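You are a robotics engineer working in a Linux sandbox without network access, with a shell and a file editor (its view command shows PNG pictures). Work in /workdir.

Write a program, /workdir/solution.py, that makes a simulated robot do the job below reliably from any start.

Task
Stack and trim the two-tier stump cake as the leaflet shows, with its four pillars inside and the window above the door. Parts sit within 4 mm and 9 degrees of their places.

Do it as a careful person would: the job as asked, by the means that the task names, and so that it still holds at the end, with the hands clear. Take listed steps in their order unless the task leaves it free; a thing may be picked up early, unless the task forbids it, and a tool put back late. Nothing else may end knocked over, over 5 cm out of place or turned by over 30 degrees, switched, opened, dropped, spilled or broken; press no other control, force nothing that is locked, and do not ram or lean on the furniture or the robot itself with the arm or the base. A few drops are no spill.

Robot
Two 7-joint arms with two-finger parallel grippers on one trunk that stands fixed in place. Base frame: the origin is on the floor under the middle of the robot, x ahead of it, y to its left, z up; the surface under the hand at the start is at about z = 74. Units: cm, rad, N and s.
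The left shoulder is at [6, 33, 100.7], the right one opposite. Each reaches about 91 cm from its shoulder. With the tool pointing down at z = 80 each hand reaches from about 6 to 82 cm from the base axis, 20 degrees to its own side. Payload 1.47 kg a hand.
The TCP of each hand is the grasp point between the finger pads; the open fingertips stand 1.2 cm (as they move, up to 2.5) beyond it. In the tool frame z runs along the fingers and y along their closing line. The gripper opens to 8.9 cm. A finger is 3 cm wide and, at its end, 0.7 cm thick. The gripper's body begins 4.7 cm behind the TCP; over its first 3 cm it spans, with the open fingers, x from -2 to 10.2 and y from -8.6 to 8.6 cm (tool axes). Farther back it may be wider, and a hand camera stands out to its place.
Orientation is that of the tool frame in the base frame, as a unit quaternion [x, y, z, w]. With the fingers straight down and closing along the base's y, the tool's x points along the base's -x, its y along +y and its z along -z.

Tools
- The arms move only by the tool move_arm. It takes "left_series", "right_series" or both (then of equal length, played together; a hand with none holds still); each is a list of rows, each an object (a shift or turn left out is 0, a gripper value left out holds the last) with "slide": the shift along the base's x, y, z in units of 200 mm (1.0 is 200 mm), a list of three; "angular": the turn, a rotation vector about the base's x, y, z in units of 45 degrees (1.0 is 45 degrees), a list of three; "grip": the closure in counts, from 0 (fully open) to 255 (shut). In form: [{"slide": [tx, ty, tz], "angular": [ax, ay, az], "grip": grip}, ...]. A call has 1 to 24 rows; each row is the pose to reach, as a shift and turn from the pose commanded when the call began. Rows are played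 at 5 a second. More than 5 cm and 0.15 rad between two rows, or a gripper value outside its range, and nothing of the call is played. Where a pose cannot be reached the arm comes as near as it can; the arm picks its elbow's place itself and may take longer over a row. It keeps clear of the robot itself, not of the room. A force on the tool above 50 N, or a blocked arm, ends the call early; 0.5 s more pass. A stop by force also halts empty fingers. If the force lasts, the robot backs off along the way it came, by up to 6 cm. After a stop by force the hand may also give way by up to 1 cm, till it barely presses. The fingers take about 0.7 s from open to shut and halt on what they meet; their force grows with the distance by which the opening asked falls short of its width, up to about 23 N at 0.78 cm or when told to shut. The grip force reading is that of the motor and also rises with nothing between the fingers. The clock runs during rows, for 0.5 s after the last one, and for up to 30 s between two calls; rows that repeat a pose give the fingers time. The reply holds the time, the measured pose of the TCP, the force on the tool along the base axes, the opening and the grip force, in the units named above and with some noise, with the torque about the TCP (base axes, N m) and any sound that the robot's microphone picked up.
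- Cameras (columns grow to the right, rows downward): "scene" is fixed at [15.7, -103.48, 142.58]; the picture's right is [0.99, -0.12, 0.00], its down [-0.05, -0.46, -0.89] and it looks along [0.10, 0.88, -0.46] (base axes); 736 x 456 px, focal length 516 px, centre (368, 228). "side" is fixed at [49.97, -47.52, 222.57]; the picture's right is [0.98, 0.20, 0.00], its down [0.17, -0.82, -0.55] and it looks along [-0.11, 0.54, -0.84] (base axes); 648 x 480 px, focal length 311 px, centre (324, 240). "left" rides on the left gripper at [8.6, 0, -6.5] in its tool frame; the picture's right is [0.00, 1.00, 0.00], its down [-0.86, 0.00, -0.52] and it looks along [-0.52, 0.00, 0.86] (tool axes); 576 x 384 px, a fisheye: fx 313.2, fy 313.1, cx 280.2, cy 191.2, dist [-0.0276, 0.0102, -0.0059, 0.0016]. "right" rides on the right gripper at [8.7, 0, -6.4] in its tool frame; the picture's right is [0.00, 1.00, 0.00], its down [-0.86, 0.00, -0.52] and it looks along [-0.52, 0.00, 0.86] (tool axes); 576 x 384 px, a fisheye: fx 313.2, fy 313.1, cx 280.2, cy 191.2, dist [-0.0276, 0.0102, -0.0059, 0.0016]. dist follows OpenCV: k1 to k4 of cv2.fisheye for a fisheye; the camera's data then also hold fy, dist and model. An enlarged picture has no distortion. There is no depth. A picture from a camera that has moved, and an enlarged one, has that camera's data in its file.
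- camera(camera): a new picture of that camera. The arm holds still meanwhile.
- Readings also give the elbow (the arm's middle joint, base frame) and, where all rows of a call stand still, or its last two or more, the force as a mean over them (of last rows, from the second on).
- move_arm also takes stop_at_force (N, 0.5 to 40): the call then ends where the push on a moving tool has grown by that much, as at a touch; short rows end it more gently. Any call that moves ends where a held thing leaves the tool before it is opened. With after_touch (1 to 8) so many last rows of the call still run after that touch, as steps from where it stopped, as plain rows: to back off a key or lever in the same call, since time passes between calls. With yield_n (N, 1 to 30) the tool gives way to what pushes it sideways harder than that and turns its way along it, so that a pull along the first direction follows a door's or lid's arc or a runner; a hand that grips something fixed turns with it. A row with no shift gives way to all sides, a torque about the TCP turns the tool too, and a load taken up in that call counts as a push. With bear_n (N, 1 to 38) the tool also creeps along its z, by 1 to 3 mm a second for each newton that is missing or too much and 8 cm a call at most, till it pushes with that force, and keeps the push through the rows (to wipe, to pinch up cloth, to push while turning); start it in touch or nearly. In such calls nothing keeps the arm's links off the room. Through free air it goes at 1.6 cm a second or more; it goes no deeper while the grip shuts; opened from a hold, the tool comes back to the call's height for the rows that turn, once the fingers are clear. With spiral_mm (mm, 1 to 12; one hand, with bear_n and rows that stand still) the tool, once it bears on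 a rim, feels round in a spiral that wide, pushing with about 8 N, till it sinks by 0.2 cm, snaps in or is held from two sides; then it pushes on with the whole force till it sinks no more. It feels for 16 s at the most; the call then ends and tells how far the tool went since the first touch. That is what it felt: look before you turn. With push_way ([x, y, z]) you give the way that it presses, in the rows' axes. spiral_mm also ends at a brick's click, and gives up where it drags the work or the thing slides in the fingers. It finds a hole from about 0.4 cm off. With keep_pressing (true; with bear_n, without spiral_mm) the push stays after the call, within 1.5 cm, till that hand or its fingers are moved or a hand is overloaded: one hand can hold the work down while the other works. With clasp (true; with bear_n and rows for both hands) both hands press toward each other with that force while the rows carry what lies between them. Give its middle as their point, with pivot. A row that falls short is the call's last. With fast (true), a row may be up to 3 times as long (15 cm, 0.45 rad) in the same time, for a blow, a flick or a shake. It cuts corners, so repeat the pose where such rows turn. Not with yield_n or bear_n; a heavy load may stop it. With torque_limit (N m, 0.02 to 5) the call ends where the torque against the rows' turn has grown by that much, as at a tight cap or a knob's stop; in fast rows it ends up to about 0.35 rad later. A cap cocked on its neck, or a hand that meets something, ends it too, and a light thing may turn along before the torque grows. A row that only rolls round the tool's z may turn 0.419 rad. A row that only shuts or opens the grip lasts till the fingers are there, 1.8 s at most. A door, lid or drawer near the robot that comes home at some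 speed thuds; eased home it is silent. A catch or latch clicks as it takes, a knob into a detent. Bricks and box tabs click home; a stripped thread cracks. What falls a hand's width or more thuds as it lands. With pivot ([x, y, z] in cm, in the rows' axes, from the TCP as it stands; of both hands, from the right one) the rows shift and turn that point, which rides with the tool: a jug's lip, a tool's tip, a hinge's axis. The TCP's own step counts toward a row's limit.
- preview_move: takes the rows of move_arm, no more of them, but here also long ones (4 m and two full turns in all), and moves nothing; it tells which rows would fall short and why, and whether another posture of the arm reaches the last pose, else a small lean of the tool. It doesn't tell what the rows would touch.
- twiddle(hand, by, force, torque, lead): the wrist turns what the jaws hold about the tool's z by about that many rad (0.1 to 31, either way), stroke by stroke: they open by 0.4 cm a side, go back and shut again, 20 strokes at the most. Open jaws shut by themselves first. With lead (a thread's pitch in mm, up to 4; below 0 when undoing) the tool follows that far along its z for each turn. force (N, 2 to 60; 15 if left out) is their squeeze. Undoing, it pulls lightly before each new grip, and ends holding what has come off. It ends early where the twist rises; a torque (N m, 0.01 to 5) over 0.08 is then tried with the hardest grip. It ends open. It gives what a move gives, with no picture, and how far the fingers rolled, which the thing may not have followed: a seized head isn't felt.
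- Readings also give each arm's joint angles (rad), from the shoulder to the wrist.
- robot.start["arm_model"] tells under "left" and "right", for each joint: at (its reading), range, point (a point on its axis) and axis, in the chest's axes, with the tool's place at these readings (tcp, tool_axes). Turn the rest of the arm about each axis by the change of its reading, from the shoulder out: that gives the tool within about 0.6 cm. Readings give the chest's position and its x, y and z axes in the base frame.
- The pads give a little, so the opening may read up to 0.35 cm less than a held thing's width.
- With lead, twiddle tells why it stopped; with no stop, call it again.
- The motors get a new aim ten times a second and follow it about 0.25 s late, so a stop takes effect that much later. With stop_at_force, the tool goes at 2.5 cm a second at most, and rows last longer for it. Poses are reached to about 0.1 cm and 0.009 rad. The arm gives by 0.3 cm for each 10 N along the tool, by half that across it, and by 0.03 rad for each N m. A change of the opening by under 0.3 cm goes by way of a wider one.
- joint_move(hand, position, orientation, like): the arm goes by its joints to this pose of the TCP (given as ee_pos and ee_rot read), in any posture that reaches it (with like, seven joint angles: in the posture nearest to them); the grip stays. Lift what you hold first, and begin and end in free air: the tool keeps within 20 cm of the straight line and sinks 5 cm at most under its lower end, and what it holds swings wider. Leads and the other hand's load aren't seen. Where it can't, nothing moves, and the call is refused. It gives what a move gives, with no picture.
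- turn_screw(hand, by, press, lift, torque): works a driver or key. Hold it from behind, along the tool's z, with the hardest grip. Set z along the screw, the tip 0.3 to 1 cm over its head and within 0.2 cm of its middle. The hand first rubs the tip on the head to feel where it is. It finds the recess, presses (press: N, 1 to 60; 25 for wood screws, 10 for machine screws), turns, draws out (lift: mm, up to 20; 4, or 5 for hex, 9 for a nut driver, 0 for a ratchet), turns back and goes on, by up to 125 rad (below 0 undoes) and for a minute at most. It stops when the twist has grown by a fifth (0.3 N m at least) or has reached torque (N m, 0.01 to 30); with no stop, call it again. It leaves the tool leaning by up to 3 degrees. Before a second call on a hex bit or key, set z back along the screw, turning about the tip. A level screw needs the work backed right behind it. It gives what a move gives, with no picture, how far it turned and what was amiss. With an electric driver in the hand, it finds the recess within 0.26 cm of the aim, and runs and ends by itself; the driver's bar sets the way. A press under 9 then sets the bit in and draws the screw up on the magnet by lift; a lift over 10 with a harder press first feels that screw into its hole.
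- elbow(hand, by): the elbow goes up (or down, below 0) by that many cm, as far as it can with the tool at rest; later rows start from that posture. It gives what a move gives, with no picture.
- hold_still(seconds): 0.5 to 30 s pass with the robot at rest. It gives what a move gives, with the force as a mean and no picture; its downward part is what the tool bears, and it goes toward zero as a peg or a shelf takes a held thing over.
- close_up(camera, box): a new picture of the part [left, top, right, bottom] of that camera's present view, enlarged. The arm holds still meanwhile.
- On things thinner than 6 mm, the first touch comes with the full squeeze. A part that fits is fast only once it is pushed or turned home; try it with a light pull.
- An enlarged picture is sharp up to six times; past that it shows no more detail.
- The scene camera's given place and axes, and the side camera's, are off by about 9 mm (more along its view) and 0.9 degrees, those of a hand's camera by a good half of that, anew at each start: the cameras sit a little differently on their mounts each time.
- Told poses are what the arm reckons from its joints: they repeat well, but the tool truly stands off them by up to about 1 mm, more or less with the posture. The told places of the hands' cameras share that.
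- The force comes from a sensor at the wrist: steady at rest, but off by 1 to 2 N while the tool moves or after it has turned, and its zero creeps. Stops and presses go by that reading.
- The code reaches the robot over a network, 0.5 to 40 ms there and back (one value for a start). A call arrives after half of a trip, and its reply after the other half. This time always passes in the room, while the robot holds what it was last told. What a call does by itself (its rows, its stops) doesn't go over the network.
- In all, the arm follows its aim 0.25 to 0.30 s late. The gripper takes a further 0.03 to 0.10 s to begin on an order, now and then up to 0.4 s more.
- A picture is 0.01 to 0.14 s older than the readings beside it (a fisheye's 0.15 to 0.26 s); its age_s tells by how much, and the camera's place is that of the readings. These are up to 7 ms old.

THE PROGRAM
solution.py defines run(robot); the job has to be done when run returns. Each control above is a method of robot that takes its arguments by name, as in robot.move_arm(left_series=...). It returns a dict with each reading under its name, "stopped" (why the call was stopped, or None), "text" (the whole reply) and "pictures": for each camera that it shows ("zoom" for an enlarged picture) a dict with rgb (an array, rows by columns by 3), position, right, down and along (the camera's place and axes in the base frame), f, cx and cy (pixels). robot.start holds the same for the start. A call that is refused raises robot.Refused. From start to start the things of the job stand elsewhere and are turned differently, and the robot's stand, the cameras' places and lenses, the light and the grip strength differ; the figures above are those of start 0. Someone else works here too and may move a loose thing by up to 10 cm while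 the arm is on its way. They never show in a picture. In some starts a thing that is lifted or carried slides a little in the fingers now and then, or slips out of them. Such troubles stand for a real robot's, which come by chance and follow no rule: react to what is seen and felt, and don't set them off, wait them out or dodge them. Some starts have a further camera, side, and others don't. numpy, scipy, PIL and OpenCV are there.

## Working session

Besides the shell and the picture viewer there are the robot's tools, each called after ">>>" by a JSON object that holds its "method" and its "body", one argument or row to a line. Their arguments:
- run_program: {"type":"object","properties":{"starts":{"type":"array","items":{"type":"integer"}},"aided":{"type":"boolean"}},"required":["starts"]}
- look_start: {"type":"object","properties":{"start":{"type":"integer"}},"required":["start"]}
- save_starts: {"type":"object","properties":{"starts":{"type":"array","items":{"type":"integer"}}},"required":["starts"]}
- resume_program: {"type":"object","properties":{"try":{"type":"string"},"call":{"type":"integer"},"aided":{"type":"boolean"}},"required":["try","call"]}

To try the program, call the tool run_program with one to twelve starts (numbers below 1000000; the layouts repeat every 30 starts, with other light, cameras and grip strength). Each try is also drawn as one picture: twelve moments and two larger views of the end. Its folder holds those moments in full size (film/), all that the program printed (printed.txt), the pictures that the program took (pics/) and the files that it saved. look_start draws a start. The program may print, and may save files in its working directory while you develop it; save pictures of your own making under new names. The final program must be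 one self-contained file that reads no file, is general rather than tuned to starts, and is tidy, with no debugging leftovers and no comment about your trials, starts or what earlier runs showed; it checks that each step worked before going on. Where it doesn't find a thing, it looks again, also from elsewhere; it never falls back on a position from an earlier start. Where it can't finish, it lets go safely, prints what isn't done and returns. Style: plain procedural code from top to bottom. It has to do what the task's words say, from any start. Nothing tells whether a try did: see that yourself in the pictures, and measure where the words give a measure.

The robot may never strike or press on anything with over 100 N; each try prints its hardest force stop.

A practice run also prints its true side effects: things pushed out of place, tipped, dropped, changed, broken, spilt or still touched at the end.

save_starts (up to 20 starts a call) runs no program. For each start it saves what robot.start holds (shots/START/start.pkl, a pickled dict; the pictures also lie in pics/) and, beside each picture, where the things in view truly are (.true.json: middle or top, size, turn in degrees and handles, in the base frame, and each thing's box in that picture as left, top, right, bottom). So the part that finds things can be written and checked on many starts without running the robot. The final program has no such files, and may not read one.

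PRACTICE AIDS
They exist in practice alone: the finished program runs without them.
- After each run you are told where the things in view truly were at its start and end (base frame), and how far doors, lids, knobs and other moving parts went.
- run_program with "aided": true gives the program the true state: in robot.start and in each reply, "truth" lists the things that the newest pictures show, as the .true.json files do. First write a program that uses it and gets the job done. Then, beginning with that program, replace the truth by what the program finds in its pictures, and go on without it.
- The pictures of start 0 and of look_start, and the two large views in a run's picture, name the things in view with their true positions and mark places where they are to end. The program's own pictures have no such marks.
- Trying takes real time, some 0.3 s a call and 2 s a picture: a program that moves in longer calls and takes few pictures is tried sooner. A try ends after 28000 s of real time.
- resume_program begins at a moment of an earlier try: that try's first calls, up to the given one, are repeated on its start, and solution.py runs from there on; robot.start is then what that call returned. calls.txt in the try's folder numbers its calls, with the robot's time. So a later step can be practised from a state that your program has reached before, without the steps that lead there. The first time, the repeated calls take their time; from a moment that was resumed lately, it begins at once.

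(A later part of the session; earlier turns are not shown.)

```bash
cd /workdir/dev; wc -l src/*.py; cat build.sh; cat src/e_task.py
```

```text
  220 src/a_base.py
  215 src/b_vision.py
  310 src/c_arm.py
  412 src/d_find.py
  602 src/e_task.py
 1759 total
#!/bin/bash
cd /workdir/dev
if [ "$1" = final ]; then cat src/*.py > ../solution.py; else cat src/*.py wrap.py $1 > ../solution.py; fi
python3 -m py_compile ../solution.py && wc -l ../solution.py


# ---------------------------------------------------------------- choosing grips

# For each part: the way it goes in (its own axes), how deep, and the sideways offsets tried if it won't.
ROUND_TRIES = [(0, 0), (0.2, 0), (-0.2, 0), (0, 0.2), (0, -0.2), (0.4, 0), (-0.4, 0)]
SLOT_TRIES = ([(up, 0) for up in (0, 0.1, -0.1, 0.2, -0.2)] + list(itertools.product((0, 0.13, -0.13), (0.22, -0.22)))
              + [(up, 0) for up in (0.3, -0.3, 0.42)])
WAYS = {
    "pillar": ((0, 0, -1), 9.0, ROUND_TRIES),
    "tier": ((0, 0, -1), 1.0, ROUND_TRIES),
    "door": ((0, 1, 0), 2.8, SLOT_TRIES),
    "fungus": ((0, 1, 0), 2.8, SLOT_TRIES),
    "toadstool": ((0, 0, -1), 2.13, ROUND_TRIES),
    "candle": ((0, 0, -1), 2.0, ROUND_TRIES),
}
HOVER = 7.0
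# The fingers are told to shut only so much beyond a part's width: cake crushes.
SQUEEZE = {"pillar": 0.75, "tier": 0.97, "door": 0.9, "fungus": 0.8, "toadstool": 0.72, "candle": 0.65}
SOFT = 0.96  # Cake and marzipan then give to about this share of their width.


def grips_of(kind):
    """The ways to hold a part, as tool poses in its frame. Grips of a family differ only by a spin."""
    grips = []

    def add(tips, width, cost, spins=(0,), slack=1.2, lead=0.0, carry_only=False):
        family, pressed = len(grips), width if kind in RACK_PLACES else SOFT * width
        grips.extend(dict(tool=turn(z=spin) @ tips @ shift(z=-fingertip(pressed)), width=width, pressed=pressed,
                          opening=min(FULL_OPEN, width + slack), shut=width - min(SQUEEZE[kind], 0.55 + 0.11 * width),
                          cost=cost, lead=lead, family=family, carry_only=carry_only) for spin in spins)

    around = range(0, 360, 15)
    if kind in ("pillar", "candle"):
        radius, top = (0.9, 9.15) if kind == "pillar" else (0.45, 6.6)
        for pitch in (0, 12, -12):
            add(shift(z=top - 1.6) @ aim(0, pitch), 2 * radius, abs(pitch) / 8, around)
        for pitch in (45, 60):
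            bite = (radius - 0.12) / (math.sin(math.radians(pitch)) + math.cos(math.radians(pitch)))
            add(shift(z=top - 1.2) @ aim(0, pitch) @ shift(1.55 - bite, 0, bite), 2 * radius, 5 + pitch / 30, around, 1.0)
        for share, pitch in itertools.product((0.5, 0.15, 0.85), (90, -90)):
            add(shift(z=share * top) @ aim(0, pitch) @ shift(z=radius - 0.12), 2 * radius, 1 + 3 * abs(share - 0.5),
                (0, 180), 0.8, carry_only=True)
    elif kind == "tier":
        for heading in around:
            if abs(abs((heading + 90) % 360 - 180) - 79) > 35:
                add(shift(z=2.8) @ aim(heading) @ shift(1.7), 8.85, 0, lead=2.2)
    elif kind == "toadstool":
        for pitch, slack in itertools.product((38, 50, 28, 62, 73), (1.2, 0.7)):
            add(shift(z=2.67) @ aim(0, pitch) @ shift(0.4, 0, 0.75), 3.2, abs(pitch - 42) / 15 + 1.2 - slack, around, slack)
        for pitch, side in itertools.product((55, 73, 90, 105, 120, 135), (1, -1)):
            if pitch <= 90:
                add(shift(z=0.4) @ aim(0, side * pitch) @ shift(z=0.3), 1.7, 1.5, around, 0.8, carry_only=True)
            add(shift(z=2.67) @ aim(0, side * pitch) @ shift(-0.7 * side * (pitch > 100), 0, 0.6), 3.2, 1, around, carry_only=True)
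    elif kind == "fungus":
        sides = (shift(z=-0.42), turn(y=180) @ shift(z=-0.55))
        for lift, slack in itertools.product((0, 0.2, 0.4), (1.2, 0.7)):
            extra = 4 * lift + 1.2 - slack
            for pitch, y, cost in ((4, -1.7, 0), (0, -1.7, 0.2), (11, -1.55, 0.8), (-8, -1.9, 0.8)):
                z = -0.42 + lift + 1.55 * math.sin(math.radians(abs(pitch)))
                add(shift(0, y, z) @ aim(90, pitch), 4.76, cost + extra, slack=slack)
            for side, heading, pitch in itertools.product(sides, (90, 270, 60, 120, 240, 300), (0, 20, -20)):
                add(side @ shift(0, -1.27, lift) @ aim(heading, pitch) @ shift(-0.9 * np.sign(pitch), 0, -abs(pitch) / 85),
                    4.76 if heading % 90 == 0 else 4.5, 0.5 + extra + abs(pitch) / 20, slack=slack, carry_only=True)
        for side, heading in itertools.product(sides, (90, 270)):
            add(side @ shift(0, 1.8, 0.07) @ aim(heading), 1.58, 1.5, slack=1.0, carry_only=True)
        for pitch in (55, 62):
            add(shift(0, -0.9, 0.72) @ turn(y=180) @ aim(270, -pitch) @ shift(1.55), 4.76, 1, carry_only=True)
    else:
        for pitch, slack in itertools.product((15, 10, 22, 30), (1.4, 0.8)):
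            corner = shift(0, -0.08, -1.8 + 2.7 * math.tan(math.radians(pitch)))
            add(corner @ aim(90, pitch) @ shift(1.55), 3.58, abs(pitch - 15) / 10 + 1.4 - slack, slack=slack)
        for heading, pitch in itertools.product((90, 270), range(-100, 101, 20)):
            add(shift(0, -0.46, 0.2) @ aim(heading, pitch) @ shift(z=0.9), 3.58, 1, slack=1.4, carry_only=True)
        for heading, pitch in ((90, -45), (90, -60), (270, 45), (270, 60)):
            add(shift(0, 1.25, -0.35) @ aim(heading, pitch), 1.58, 1.5, slack=1.0, carry_only=True)
        for heading, pitch in itertools.product((0, 180), (0, 45, -45, 60, -60, 90, -90)):
            add(shift(0, -0.46, 0.69) @ aim(heading, pitch) @ shift(z=-0.3 - abs(pitch) / 150), 1.0, 1.5, carry_only=True)
    return grips


def stop_short(thing, part_pose, tool):
    """How far short of its place a part must be let go, so that the fingers stay off the cake."""
    if thing["kind"] != "pillar":
        return 0.0
    points = apply(tool, hand_skin(1.8))
    points = points[norm(points[:, :2] - things_of("cake")[0]["pose"][:2, 3], axis=1) < 10.5]
    return max(0.0, part_pose[2, 3] + 9.35 - points[:, 2].min(initial=np.inf))


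def split_at(bodies, height):
    """The solids that reach no higher than about a height, and the others."""
    low = [apply(pose, piece["corners"])[:, 2].max() < height + 0.3 for pose, piece in bodies]
    return list(itertools.compress(bodies, low)), list(itertools.compress(bodies, np.logical_not(low)))


def grip_costs(thing, pose, grips, hands, placing):
    """For each hand, how awkward each grip is with the part at a pose; infinite if it can't be made."""
    way, depth, _ = WAYS[thing["kind"]]
    way = pose[:3, :3] @ way
    unsure = [other for other in state["things"] if other["kind"] == "board" or other["rough"]]
    below, firm = split_at(obstacles(thing, *unsure), state["table"] if placing else corners_of(thing["shape"], pose)[:, 2].min())
    soft = [body for other in unsure if other is not thing and other["pose"] is not None
            for body in placed(other["shape"], other["pose"])]
    costs, ends = np.full(len(grips), np.inf), []
    for k, grip in enumerate(grips):
        tool = pose @ grip["tool"]
        if placing:
            tool = shift(*-way * stop_short(thing, pose, tool)) @ tool
        stations = [tool @ shift(grip["lead"], 0, -back) for back in (0, HOVER / 2, HOVER)]
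        stations += [shift(*-way * (depth + 1.5)) @ pose @ grip["tool"] if placing else shift(z=6) @ tool]
        ends += [tool, stations[2], stations[3]]
        lean = 180 - tilt_of(tool)
        if lean > 75 or (placing and grip["carry_only"]):
            continue
        opened = hand_skin(grip["opening"])
        points = np.vstack([apply(tool, hand_skin(grip["pressed"])), apply(tool, opened)])
        floor_gap = clearance(points, below, enough=0.03)
        if floor_gap < -0.12:
            continue
        points = np.vstack([points] + [apply(station, opened) for station in stations])
        gap = clearance(points, firm, enough=1.2)
        if gap > 0.1:
            soft_gap = clearance(points, soft, enough=0.5)
            costs[k] = (2 * (1.2 - gap) + 4 * (0.5 - max(soft_gap, 0)) + 6 * (soft_gap < 0) + 15 * (0.03 - floor_gap) + lean / 45
                        + (0 if placing else grip["cost"] + 2 * thing["misses"].count(grip["family"])))
    result, good = {hand: costs + thing["misses"].count(hand) for hand in hands}, np.flatnonzero(costs < np.inf)
    for hand in hands if len(good) else ():
        joints, awkward = postures(hand, [ends[3 * k + n] for k in good for n in range(3)])
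        for k, three, cost in zip(good, joints.reshape(-1, 3, 7), awkward.reshape(-1, 3).max(1)):
            smooth = abs(three - three[0]).max() < 0.7
            result[hand][k] += cost if cost < np.inf and smooth and arm_clearance(hand, three, firm + below) > 0.7 else np.inf
    return result


def best_pair(grips, first, second):
    """The cheapest (cost, hand, grip, other grip) of one family that serves at two poses."""
    best = (np.inf, None, None, None)
    families = np.array([grip["family"] for grip in grips])
    for hand, family in itertools.product(first, np.unique(families)):
        members = np.flatnonzero(families == family)
        i, j = (members[costs[hand][members].argmin()] for costs in (first, second))
        cost = first[hand][i] + second[hand][j] + 0.4 * (hand != state["busy"])
        if cost < best[0]:
            best = (cost, hand, grips[i], grips[j])
    return best


def free_spots(thing, rest):
    """Poses for a part, tilted like rest, on free bits of the table: near it, and in easy reach of either hand."""
    bodies, grid = split_at(obstacles(thing), state["table"])[1], table_grid()[::10, ::10].reshape(-1, 3)
    spots = [(room, spot) for spot in grid + (0, 0, state["table"] + 0.5) if spot[0] > grid[0, 0] + 8 and abs(spot[1]) < 50
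             and (room := clearance(spot[None], bodies, enough=9)) > 5.5]
    corners, chosen = corners_of(thing["shape"], rest), []
    rest = shift(*-corners.mean(0)[:2], -0.5 - corners[:, 2].min()) @ rest
    for wish in (thing["pose"][:2, 3], (45, 0), (45, 30), (45, -30)):
        if spots:
            chosen.append(max(spots, key=lambda entry: entry[0] - 0.2 * norm(entry[1][:2] - wish))[1])
            spots = [entry for entry in spots if norm(entry[1] - chosen[-1]) > 8]
    return [shift(*spot) @ turn(z=yaw) @ rest for spot in chosen for yaw in range(0, 360, 45)]


def rests_of(thing):
    """The tilts in which a loose part may be set down on its way, and whether it then tips over by itself."""
    if thing["kind"] == "tier" or thing["base"]:
        return []
    if thing["kind"] == "fungus" and tilt_of(thing["pose"]) > 100:
        return [(turn(x=-74), True), (turn(y=180), False)]
    return [(RESTING[thing["kind"]][1][0], False), (thing["pose"], False)]


def plan_for(thing, goal):
    """The hand and grip to take a part with, where to take it, and whether that is its place.

    A part that lies awkwardly is first laid down elsewhere, turned so that it can be gripped well.
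    """
    grips = grips_of(thing["kind"])
    taking, placing = grip_costs(thing, thing["pose"], grips, HANDS, False), grip_costs(thing, goal, grips, HANDS, True)
    if thing["kind"] == "pillar" and tilt_of(thing["pose"]) > 45:
        flipped = thing["pose"] @ shift(z=9.15) @ turn(y=180)
        by_other_end = grip_costs(thing, flipped, grips, HANDS, False)
        if best_pair(grips, by_other_end, placing)[0] < best_pair(grips, taking, placing)[0]:
            thing["pose"], taking = flipped, by_other_end
    stops = [(goal, placing, 0)]
    best = best_pair(grips, taking, placing) + (goal, True)
    for rest, tipping in rests_of(thing):
        for spot in free_spots(thing, rest) if best[0] > 12 + 5 * thing["moves"] or not stops[1:] else ():
            if best[0] > 7 + 5 * thing["moves"]:
                resting = grip_costs(thing, spot, grips, HANDS, False)
                onward = 5 if tipping else min(best_pair(grips, resting, costs)[0] + more for _, costs, more in stops)
                stops.append((spot, resting, onward + 3))
                cost, hand, grip, other = best_pair(grips, taking, resting)
                cost += onward - 2 + 5 * thing["moves"]
                if cost < best[0]:
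                    best = (cost, hand, grip, other, spot, False)
    cost, hand, grip, other, target, final = best
    if cost == np.inf:
        return None
    return dict(hand=hand, grip=grip, final=final, cost=cost, target=target @ other["tool"] @ inv(grip["tool"]))


# ---------------------------------------------------------------- taking and placing

def neighbours(thing):
    """What may hide a thing in a picture."""
    loads = [body for other in state["things"] if other["held"] and other is not thing
             for body in placed(other["shape"], tool_of(other["held"][0]) @ other["held"][1])]
    return loads + obstacles(thing, *things_of("room", "board"))


def upright_axes(thing, pose):
    """The base's axes at the middle of a part."""
    return shift(*apply(pose, thing["shape"][0]["middle"]))


def measure_upright(thing):
    """Measures the small tier, or a pillar or candle that stands on end, from two sides. False if it isn't there."""
    pics, pose = [], thing["pose"]
    for _ in range(2):
        pic = view(HANDS, corners_of(thing["shape"], pose), pics, skip=[thing])
        if not pic:
            return False
        pics.append(pic)
    if thing["kind"] == "tier":
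        x, y, z = apply(pose, (0, 0, TIER_HEIGHT))
        pose, _ = find_tier("tier", pics, grid_of((x - 5, x + 5), (y - 5, y + 5)), z + np.arange(-1.5, 1.6, 0.75))
    pose, support = fit(pics, thing["shape"], pose, (1, 1, 1, 8, 8, 8), neighbours(thing), reach=1.0)
    if support > 0.55:
        thing["pose"] = pose
    return support > 0.55


def locate(thing):
    """Makes sure of a part's pose, looking for it anew if need be. False if it can't be found."""
    kind = thing["kind"]
    for again in range(4):
        if again:
            take_stock()
        if thing["base"] and thing["base"]["pose"][2, 3] > 0:
            return True
        while not thing["base"] and thing["pose"] is not None:
            upright = kind == "tier" or kind in RACK_PLACES and tilt_of(thing["pose"]) < 15
            if measure_upright(thing) if upright else inspect(thing):
                thing["rough"], thing["lost"] = False, None
                return True
            thing["pose"] = state["places"][kind].pop(0) if state["places"].get(kind) else None
    return False


def holds(hand, grip):
    return state["readings"][hand + "_grip_force"] > 4 and abs(opening_of(hand) - grip["pressed"]) < 0.6


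def let_go(hand, thing, grip):
    """Opens the fingers a little and draws the hand back."""
    tool = tool_of(hand)
    if thing["held"]:
        thing["pose"], thing["held"] = tool @ thing["held"][1], None
    set_opening(hand, grip["opening"])
    if grip["lead"]:
        slide(hand, tool @ shift(grip["lead"]), step=0.7)
    slide(hand, tool @ shift(grip["lead"], 0, -HOVER), step=1.5, settle=2)


def grasp(thing, hand, grip):
    """Measures a part once more from just above and grips it."""
< truncated lines 278-329 >
... 0, 0, 0), (0, 0, 0, 0, 10, 0), (0, 0, 0, 0, -10, 0), (0.6, 0, 0, 0, 0, 0), (-0.6, 0, 0, 0, 0, 0)]
        loose = best_fit([pic], shape, tool @ held, (0.2, 0.1, 0.4, 1, 5, 3), others, axes, starts)
        if loose[1] > support + (0 if slid else 0.08):
            pose, support = loose
    if support > 0.5:
        thing["held"] = hand, inv(tool) @ pose
    return support > 0.5


def measure_base(base, grip, hand, like):
    """Looks at the holes of the tier that a held part goes onto, and corrects the cake's pose."""
    cake = things_of("cake")[0]
    known = cake["pose"]
    for again in range(3):
        if again:
            pose = find_cake([snap(hand)] if again == 1 else survey(), 0.5)
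            move_thing(cake, known if pose is None else pose)
        pic = view([hand], hole_places(base), skip=[base], like=like)
        if not holds(hand, grip):
            break
        if pic:
            pose, support = best_fit([pic], base["shape"], base["pose"], (0.5, 0.5, 0.03, 0.05, 0.05, 1 + again),
                                     neighbours(base), base["pose"], [(0, 0, 0, 0, 0, yaw) for yaw in (4, -4, 8, -8) if again])
            if support > 0.55:
                move_thing(cake, pose @ inv(base["pose"]) @ cake["pose"])
                return True
    move_thing(cake, known)
    return False


def short_by(thing, goal):
    """How far a held part still is from its place, along the way it goes in."""
    hand, held = thing["held"]
    return (goal - tool_of(hand) @ held)[:3, 3] @ goal[:3, :3] @ WAYS[thing["kind"]][0]


def feel_in(thing, grip, goal, depth):
    """Pokes gently around a hole or slot. Each time the held part's tip is in, yields the tool's pose for home."""
    hand, (way, _, tries) = thing["held"][0], WAYS[thing["kind"]]
    way = goal[:3, :3] @ way
    for a, b in tries:
        if not holds(hand, grip) or not measure_held(thing, grip):
            break
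        home = goal @ inv(thing["held"][1])
        end = shift(*-way * stop_short(thing, goal, home)) @ home
        if clearance(apply(end, hand_skin(opening_of(hand))), obstacles(*things_of("board"))) < -0.2:
            break
        unsure = np.array([0.0, 0, 1]) if abs(way[2]) < 0.5 else np.cross(home[:3, 1], way)
        unsure /= norm(unsure)
        line = shift(*(a * unsure + b * np.cross(way, unsure))) @ home
        if short_by(thing, goal) > depth + 1:
            slide(hand, shift(*-way * (depth + 1.1)) @ line, step=1.0)
        slide(hand, shift(*-way * (depth + 0.45)) @ line, step=0.3, guard=4)
        went = slide(hand, shift(*-way * (depth - 0.6)) @ line, step=0.08, guard=2.5)
        if (went or short_by(thing, goal) < depth - 0.45) and holds(hand, grip):
            yield line
        back = max(0.5, depth + 0.7 - short_by(thing, goal))
        if not holds(hand, grip) or not slide(hand, shift(*-way * back) @ tool_of(hand), step=0.3, guard=8, settle=2):
            break


def push_home(thing, grip, goal, line):
    """Pushes a part on till it touches home, or as far as the fingers may go, easing it where it binds."""
    hand, way = thing["held"][0], goal[:3, :3] @ WAYS[thing["kind"]][0]
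    across = np.cross(line[:3, 1], way) / norm(np.cross(line[:3, 1], way))
    end = stop_short(thing, goal, line) or -0.8
    near = max(end, 0) + 0.45
    for ease in (0, 0.08, -0.08, 0.16, -0.16):
        eased = shift(*ease * across) @ line
        if ease:
            slide(hand, shift(*-way * (short_by(thing, goal) + 0.2)) @ eased)
        went = short_by(thing, goal) < near + 0.1 or slide(hand, shift(*-way * near) @ eased, step=0.25, guard=4)
        if went and slide(hand, shift(*-way * end) @ eased, step=0.08, guard=3):
            return thing["kind"] == "pillar"
        if short_by(thing, goal) < max(end, 0) + 0.2:
            return True
    return short_by(thing, goal) < max(end, 0) + (0.5 if thing["kind"] == "tier" else 0.9)


def insert(thing, plan, base):
    """Carries a held part to the cake, measures both, and puts it in. False if it is still out."""
    hand, grip = plan["hand"], plan["grip"]
    way, depth, _ = WAYS[thing["kind"]]
    seat = inv(base["pose"]) @ plan["target"]
    for _ in range(2):
        if not holds(hand, grip) or not measure_base(base, grip, hand, base["pose"] @ seat @ grip["tool"]):
            return False
        goal = base["pose"] @ seat
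        out = -goal[:3, :3] @ way
        if travel(hand, shift(*out * (depth + 1.2) + (0, 0, 0.6)) @ goal @ inv(thing["held"][1])):
            if any(push_home(thing, grip, goal, line) for line in feel_in(thing, grip, goal, depth)):
                return True
            if holds(hand, grip):
                slide(hand, shift(*out * (depth + 1.5 - short_by(thing, goal))) @ tool_of(hand), step=0.5, guard=8)
    return False


def set_down(thing, grip, pose, base=None):
    """Lowers a held part till it rests, at a pose or else on a free spot, and lets go."""
    hand, rack = thing["held"][0], things_of("rack")[0]
    spots = ([pose] if base is None or base is rack else []) + free_spots(thing, pose)
    spot = next((spot for spot in spots if not holds(hand, grip) or travel(hand, shift(z=4) @ spot @ inv(thing["held"][1]))), None)
    if holds(hand, grip):
        line = next(feel_in(thing, grip, pose, RACK_TOP - RACK_FLOOR), None) if spot is pose and base is rack else None
        thing["base"] = None if line is None else rack
        if line is None and spot is not None and base is not rack and measure_held(thing, grip):
            line = spot @ inv(thing["held"][1])
        if line is None or slide(hand, shift(z=0.6) @ line, step=0.4, guard=3):
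            slide(hand, shift(z=-30 if line is None else -2) @ tool_of(hand), step=0.2 if line is None else 0.08, guard=2.5)
    let_go(hand, thing, grip)


def best_push(thing, points, bodies, way):
    """The (cost, length) of the push one way after which a part is gripped best and still rests safely."""
    pushes, margin = [(np.inf, 0)], min(clearance(points, bodies), 0.3) - 0.25
    for length in (3, 6, 10, 15):
        move = shift(*way * length)
        end = apply(move, points.mean(0))
        if (all_clear(between(np.eye(4), move, 1.0), points, bodies, margin) and on_table(end, 7)
                and ground_of(end[None, None] * (1, 1, 0), obstacles(thing))[0, 0, 2] > points[:, 2].min() - 3.5):
            costs = grip_costs(thing, move @ thing["pose"], grips_of(thing["kind"]), HANDS, False)
            pushes.append((min(15, *(c.min() for c in costs.values())) + 0.2 * length - 2 * clearance(apply(move, points), bodies), length))
    return min(pushes)


def push_clear(thing):
    """Pushes a part that leaves the fingers no room toward free space, with the shut fingertips."""
    points, fingers = apply(thing["pose"], np.vstack([skin(piece, 1.0) for piece in thing["shape"]])), hand_skin(0)
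    bodies, choices, moves = split_at(obstacles(thing), points[:, 2].min())[1], [], []
    for heading in range(0, 360, 15):
        way = turn(z=heading)[:3, 0]
        cost, length = best_push(thing, points, bodies, way)
        for spin, pitch, aside in itertools.product(range(0, 360, 90), (0, 20, -20), (0, 1, -1)) if length else ():
            tool = shift(*points.mean(0)) @ turn(z=heading) @ shift(y=aside) @ aim(spin, pitch) @ shift(z=-fingertip(0))
            tool = shift(z=points[:, 2].min() + 0.3 - apply(tool, fingers)[:, 2].min()) @ tool
            while clearance(apply(tool, fingers), placed(thing["shape"], thing["pose"]), enough=0.4) < 0.4:
                tool = shift(*way * -0.4) @ tool
            move = way * (length + 0.5)
            if all_clear(between(tool, shift(*move) @ tool) + [shift(z=HOVER / 2) @ tool], fingers, bodies, 0.2):
                choices.append((cost + abs(pitch) / 20 + abs(aside) + spin % 180 / 180, shift(z=HOVER) @ tool))
                moves.append(move)
    hand = go_to_best(HANDS, choices) if choices else None
    if hand:
        above = tool_of(hand)
        move = moves[np.argmin([cost / 100 + norm(pose - above) for cost, pose in choices])]
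        set_opening(hand, 0.1)
        if slide(hand, shift(z=-HOVER) @ above, step=0.3, guard=3) or slide(hand, shift(z=0.2) @ tool_of(hand)):
            start = tool_of(hand)
            slide(hand, shift(*move) @ start, step=0.4, guard=4)
            thing["pose"] = shift(*(tool_of(hand) - start)[:3, 3]) @ thing["pose"]
            slide(hand, shift(*move * -0.4 / norm(move)) @ tool_of(hand))
        slide(hand, shift(z=HOVER) @ tool_of(hand), step=1.5)


def seated(thing, goal, slack):
    """Whether a part is within slack of its place ("home"), short of it ("partly") or elsewhere (None)."""
    error, middle = inv(goal) @ thing["pose"], thing["shape"][0]["middle"]
    off = apply(error, middle) - middle
    turned = norm(turn_of(error)) if thing["kind"] in ("door", "fungus", "tier") else tilt_of(error)
    if norm(off) < slack and turned < 8:
        return "home"
    return "partly" if norm(np.cross(off, WAYS[thing["kind"]][0])) < 0.6 and norm(off) < 3 and turned < 15 else None


def sits(thing, hand, goal):
    """Checks in one or two pictures how a part that was let go sits at its place."""
    points, axes = corners_of(thing["shape"], goal, 0.8), upright_axes(thing, goal)
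    sigma = (0.1, 0.1, 0.3, 0.3, 0.3, 0.1) if thing["kind"] == "pillar" else (0.3, 0.3, 0.15, 4, 4, 4)
    starts = [np.r_[goal[:3, :3] @ WAYS[thing["kind"]][0] * -out, 0, 0, 0] for out in (0.7, 1.4)]
    pics, verdict = [zoom(hand, points)], None
    while True:
        pose, support = best_fit(pics, thing["shape"], goal, sigma, neighbours(thing), axes, starts)
        if support > 0.45:
            thing["pose"] = pose
            verdict = seated(thing, goal, 0.25 if len(pics) == 1 else 0.32)
        pic = view([hand], points, pics, skip=[thing]) if len(pics) == 1 and verdict != "home" else None
        if not pic:
            return verdict
        pics.append(pic)


def carry(thing, plan, base, seat):
    """Grips a part and takes it where the plan says. True if it is then seen to sit at its seat."""
    hand, grip, spin = plan["hand"], plan["grip"], inv(base["pose"] @ seat) @ plan["target"]
    if not grasp(thing, hand, grip):
        thing["misses"] += [hand, grip["family"]]
        if thing["base"]:
            thing["base"] = thing["base"] if len(thing["misses"]) < 4 else None
            take_stock()
    elif not lift(thing):
        thing["misses"] += [hand, grip["family"]]
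        let_go(hand, thing, grip)
        thing["pose"], thing["base"] = thing["from"]
    elif not plan["final"]:
        thing["moves"] += 1
        set_down(thing, grip, plan["target"])
    elif insert(thing, plan, base):
        let_go(hand, thing, grip)
        verdict = sits(thing, hand, base["pose"] @ seat @ spin)
        thing["base"] = base if verdict else None
        return verdict == "home"
    elif holds(hand, grip):
        thing["misses"] += [hand, grip["family"]]
        set_down(thing, grip, *thing["from"])
    else:
        thing["lost"], goal = tool_of(hand)[:2, 3], base["pose"] @ seat @ spin
        let_go(hand, thing, grip)
        if norm((thing["pose"] - goal)[:3, 3]) < WAYS[thing["kind"]][1] + 3 and sits(thing, hand, goal) == "home":
            return True
        take_stock()
    return False


def in_the_way(thing):
    """Whether a part has been lost from the fingers, or lies on the cake or its board."""
    cake = things_of("cake")[0]["pose"]
    return thing["lost"] is not None or thing["pose"] is not None and norm((thing["pose"] - cake)[:2, 3]) < 13


def fit_part(kind, base, seat):
    """Puts one part of a kind at its seat on the large or the small tier, trying again as needed."""
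    for _ in range(16):
        thing = min((thing for thing in things_of(kind) if not thing["done"]),
                    key=lambda thing: (thing["base"] is not base, len(thing["misses"]) - 8 * in_the_way(thing),
                                       thing["pose"] is None, -thing["moves"]))
        if not locate(thing):
            return False
        home = seated(thing, base["pose"] @ seat, 0.25) == "home"
        stuck = not thing["base"] and sum(miss in HANDS for miss in thing["misses"]) > 2
        plan = None if home or stuck else plan_for(thing, base["pose"] @ seat)
        if home or plan and carry(thing, plan, base, seat):
            thing["done"], thing["base"], thing["lost"] = True, base, None
            return True
        if not plan:
            thing["misses"] = [None] * (len(thing["misses"]) + 1)
            if kind != "tier" and not thing["base"]:
                push_clear(thing)
    return False


def prepare(robot):
    """Finds the cake, calibrates both hand cameras on it and surveys the table."""
    start = robot.start
    state.clear()
    state.update({"robot": robot, "readings": dict(start), "table": 74.0, "things": [], "surveys": 0, "places": {},
                  "busy": None, "arm": {hand: read_arm(start, hand) for hand in HANDS},
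                  "bias": {hand: np.zeros(7) for hand in HANDS}, "mount": {hand: np.eye(4) for hand in HANDS}})
    state["first"] = {hand: read_picture(hand, start["pictures"][hand]) for hand in HANDS}
    state["table tint"] = {hand: table_tint(pic) for hand, pic in state["first"].items()}
    cake = add_thing("cake")
    cake["pose"] = find_cake([state["first"]["right"]], 0.55)
    for move in ((-4, -10, 2), (0, 18, 0), (8, -8, 0)):
        if cake["pose"] is None and slide("right", shift(*move) @ tool_of("right"), settle=2):
            cake["pose"] = find_cake([snap("right")], 0.55)
    if cake["pose"] is None:
        return False
    room = add_thing("room", find_leaflet(list(state["first"].values()), cake))
    if not any(calibrate(cake) for _ in range(3)):
        return False
    state["table"] = room["pose"][2, 3] = cake["pose"][2, 3] - CAKE_HEIGHT
    rack = add_thing("rack", shift(z=-100))
    for kind, places in RACK_PLACES.items():
        for x, y in places:
            add_thing(kind, rack["pose"] @ shift(x, y, RACK_FLOOR), base=rack)
    for kind in ("tier", "ring", "door") + ("fungus",) * 3 + ("toadstool",) * 2:
        add_thing(kind)
    take_stock()
    return True


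def run(robot):
    if not prepare(robot):
        print("Nothing is done: the large tier could not be found and measured.")
        return
    cake, tier = things_of("cake")[0], things_of("tier")[0]
    steps = [("pillar", cake, shift(x, y, -9.0)) for x, y in PILLAR_HOLES]
    steps += [("tier", cake, TIER_SEAT), ("door", cake, DOOR_SLOT)]
    steps += [("fungus", cake, slot) for slot in FUNGUS_SLOTS]
    steps += [("toadstool", cake, shift(x, y)) for x, y in TOADSTOOL_HOLES]
    steps += [("candle", tier, shift(x, y, TIER_HEIGHT - WAYS["candle"][1])) for x, y in CANDLE_HOLES]
    while steps and fit_part(*steps[0]):
        steps.pop(0)
    for hand in HANDS:
        park(hand)
    print("Not done: " + ", ".join(kind for kind, _, _ in steps) if steps else "The cake is stacked and trimmed.")
```

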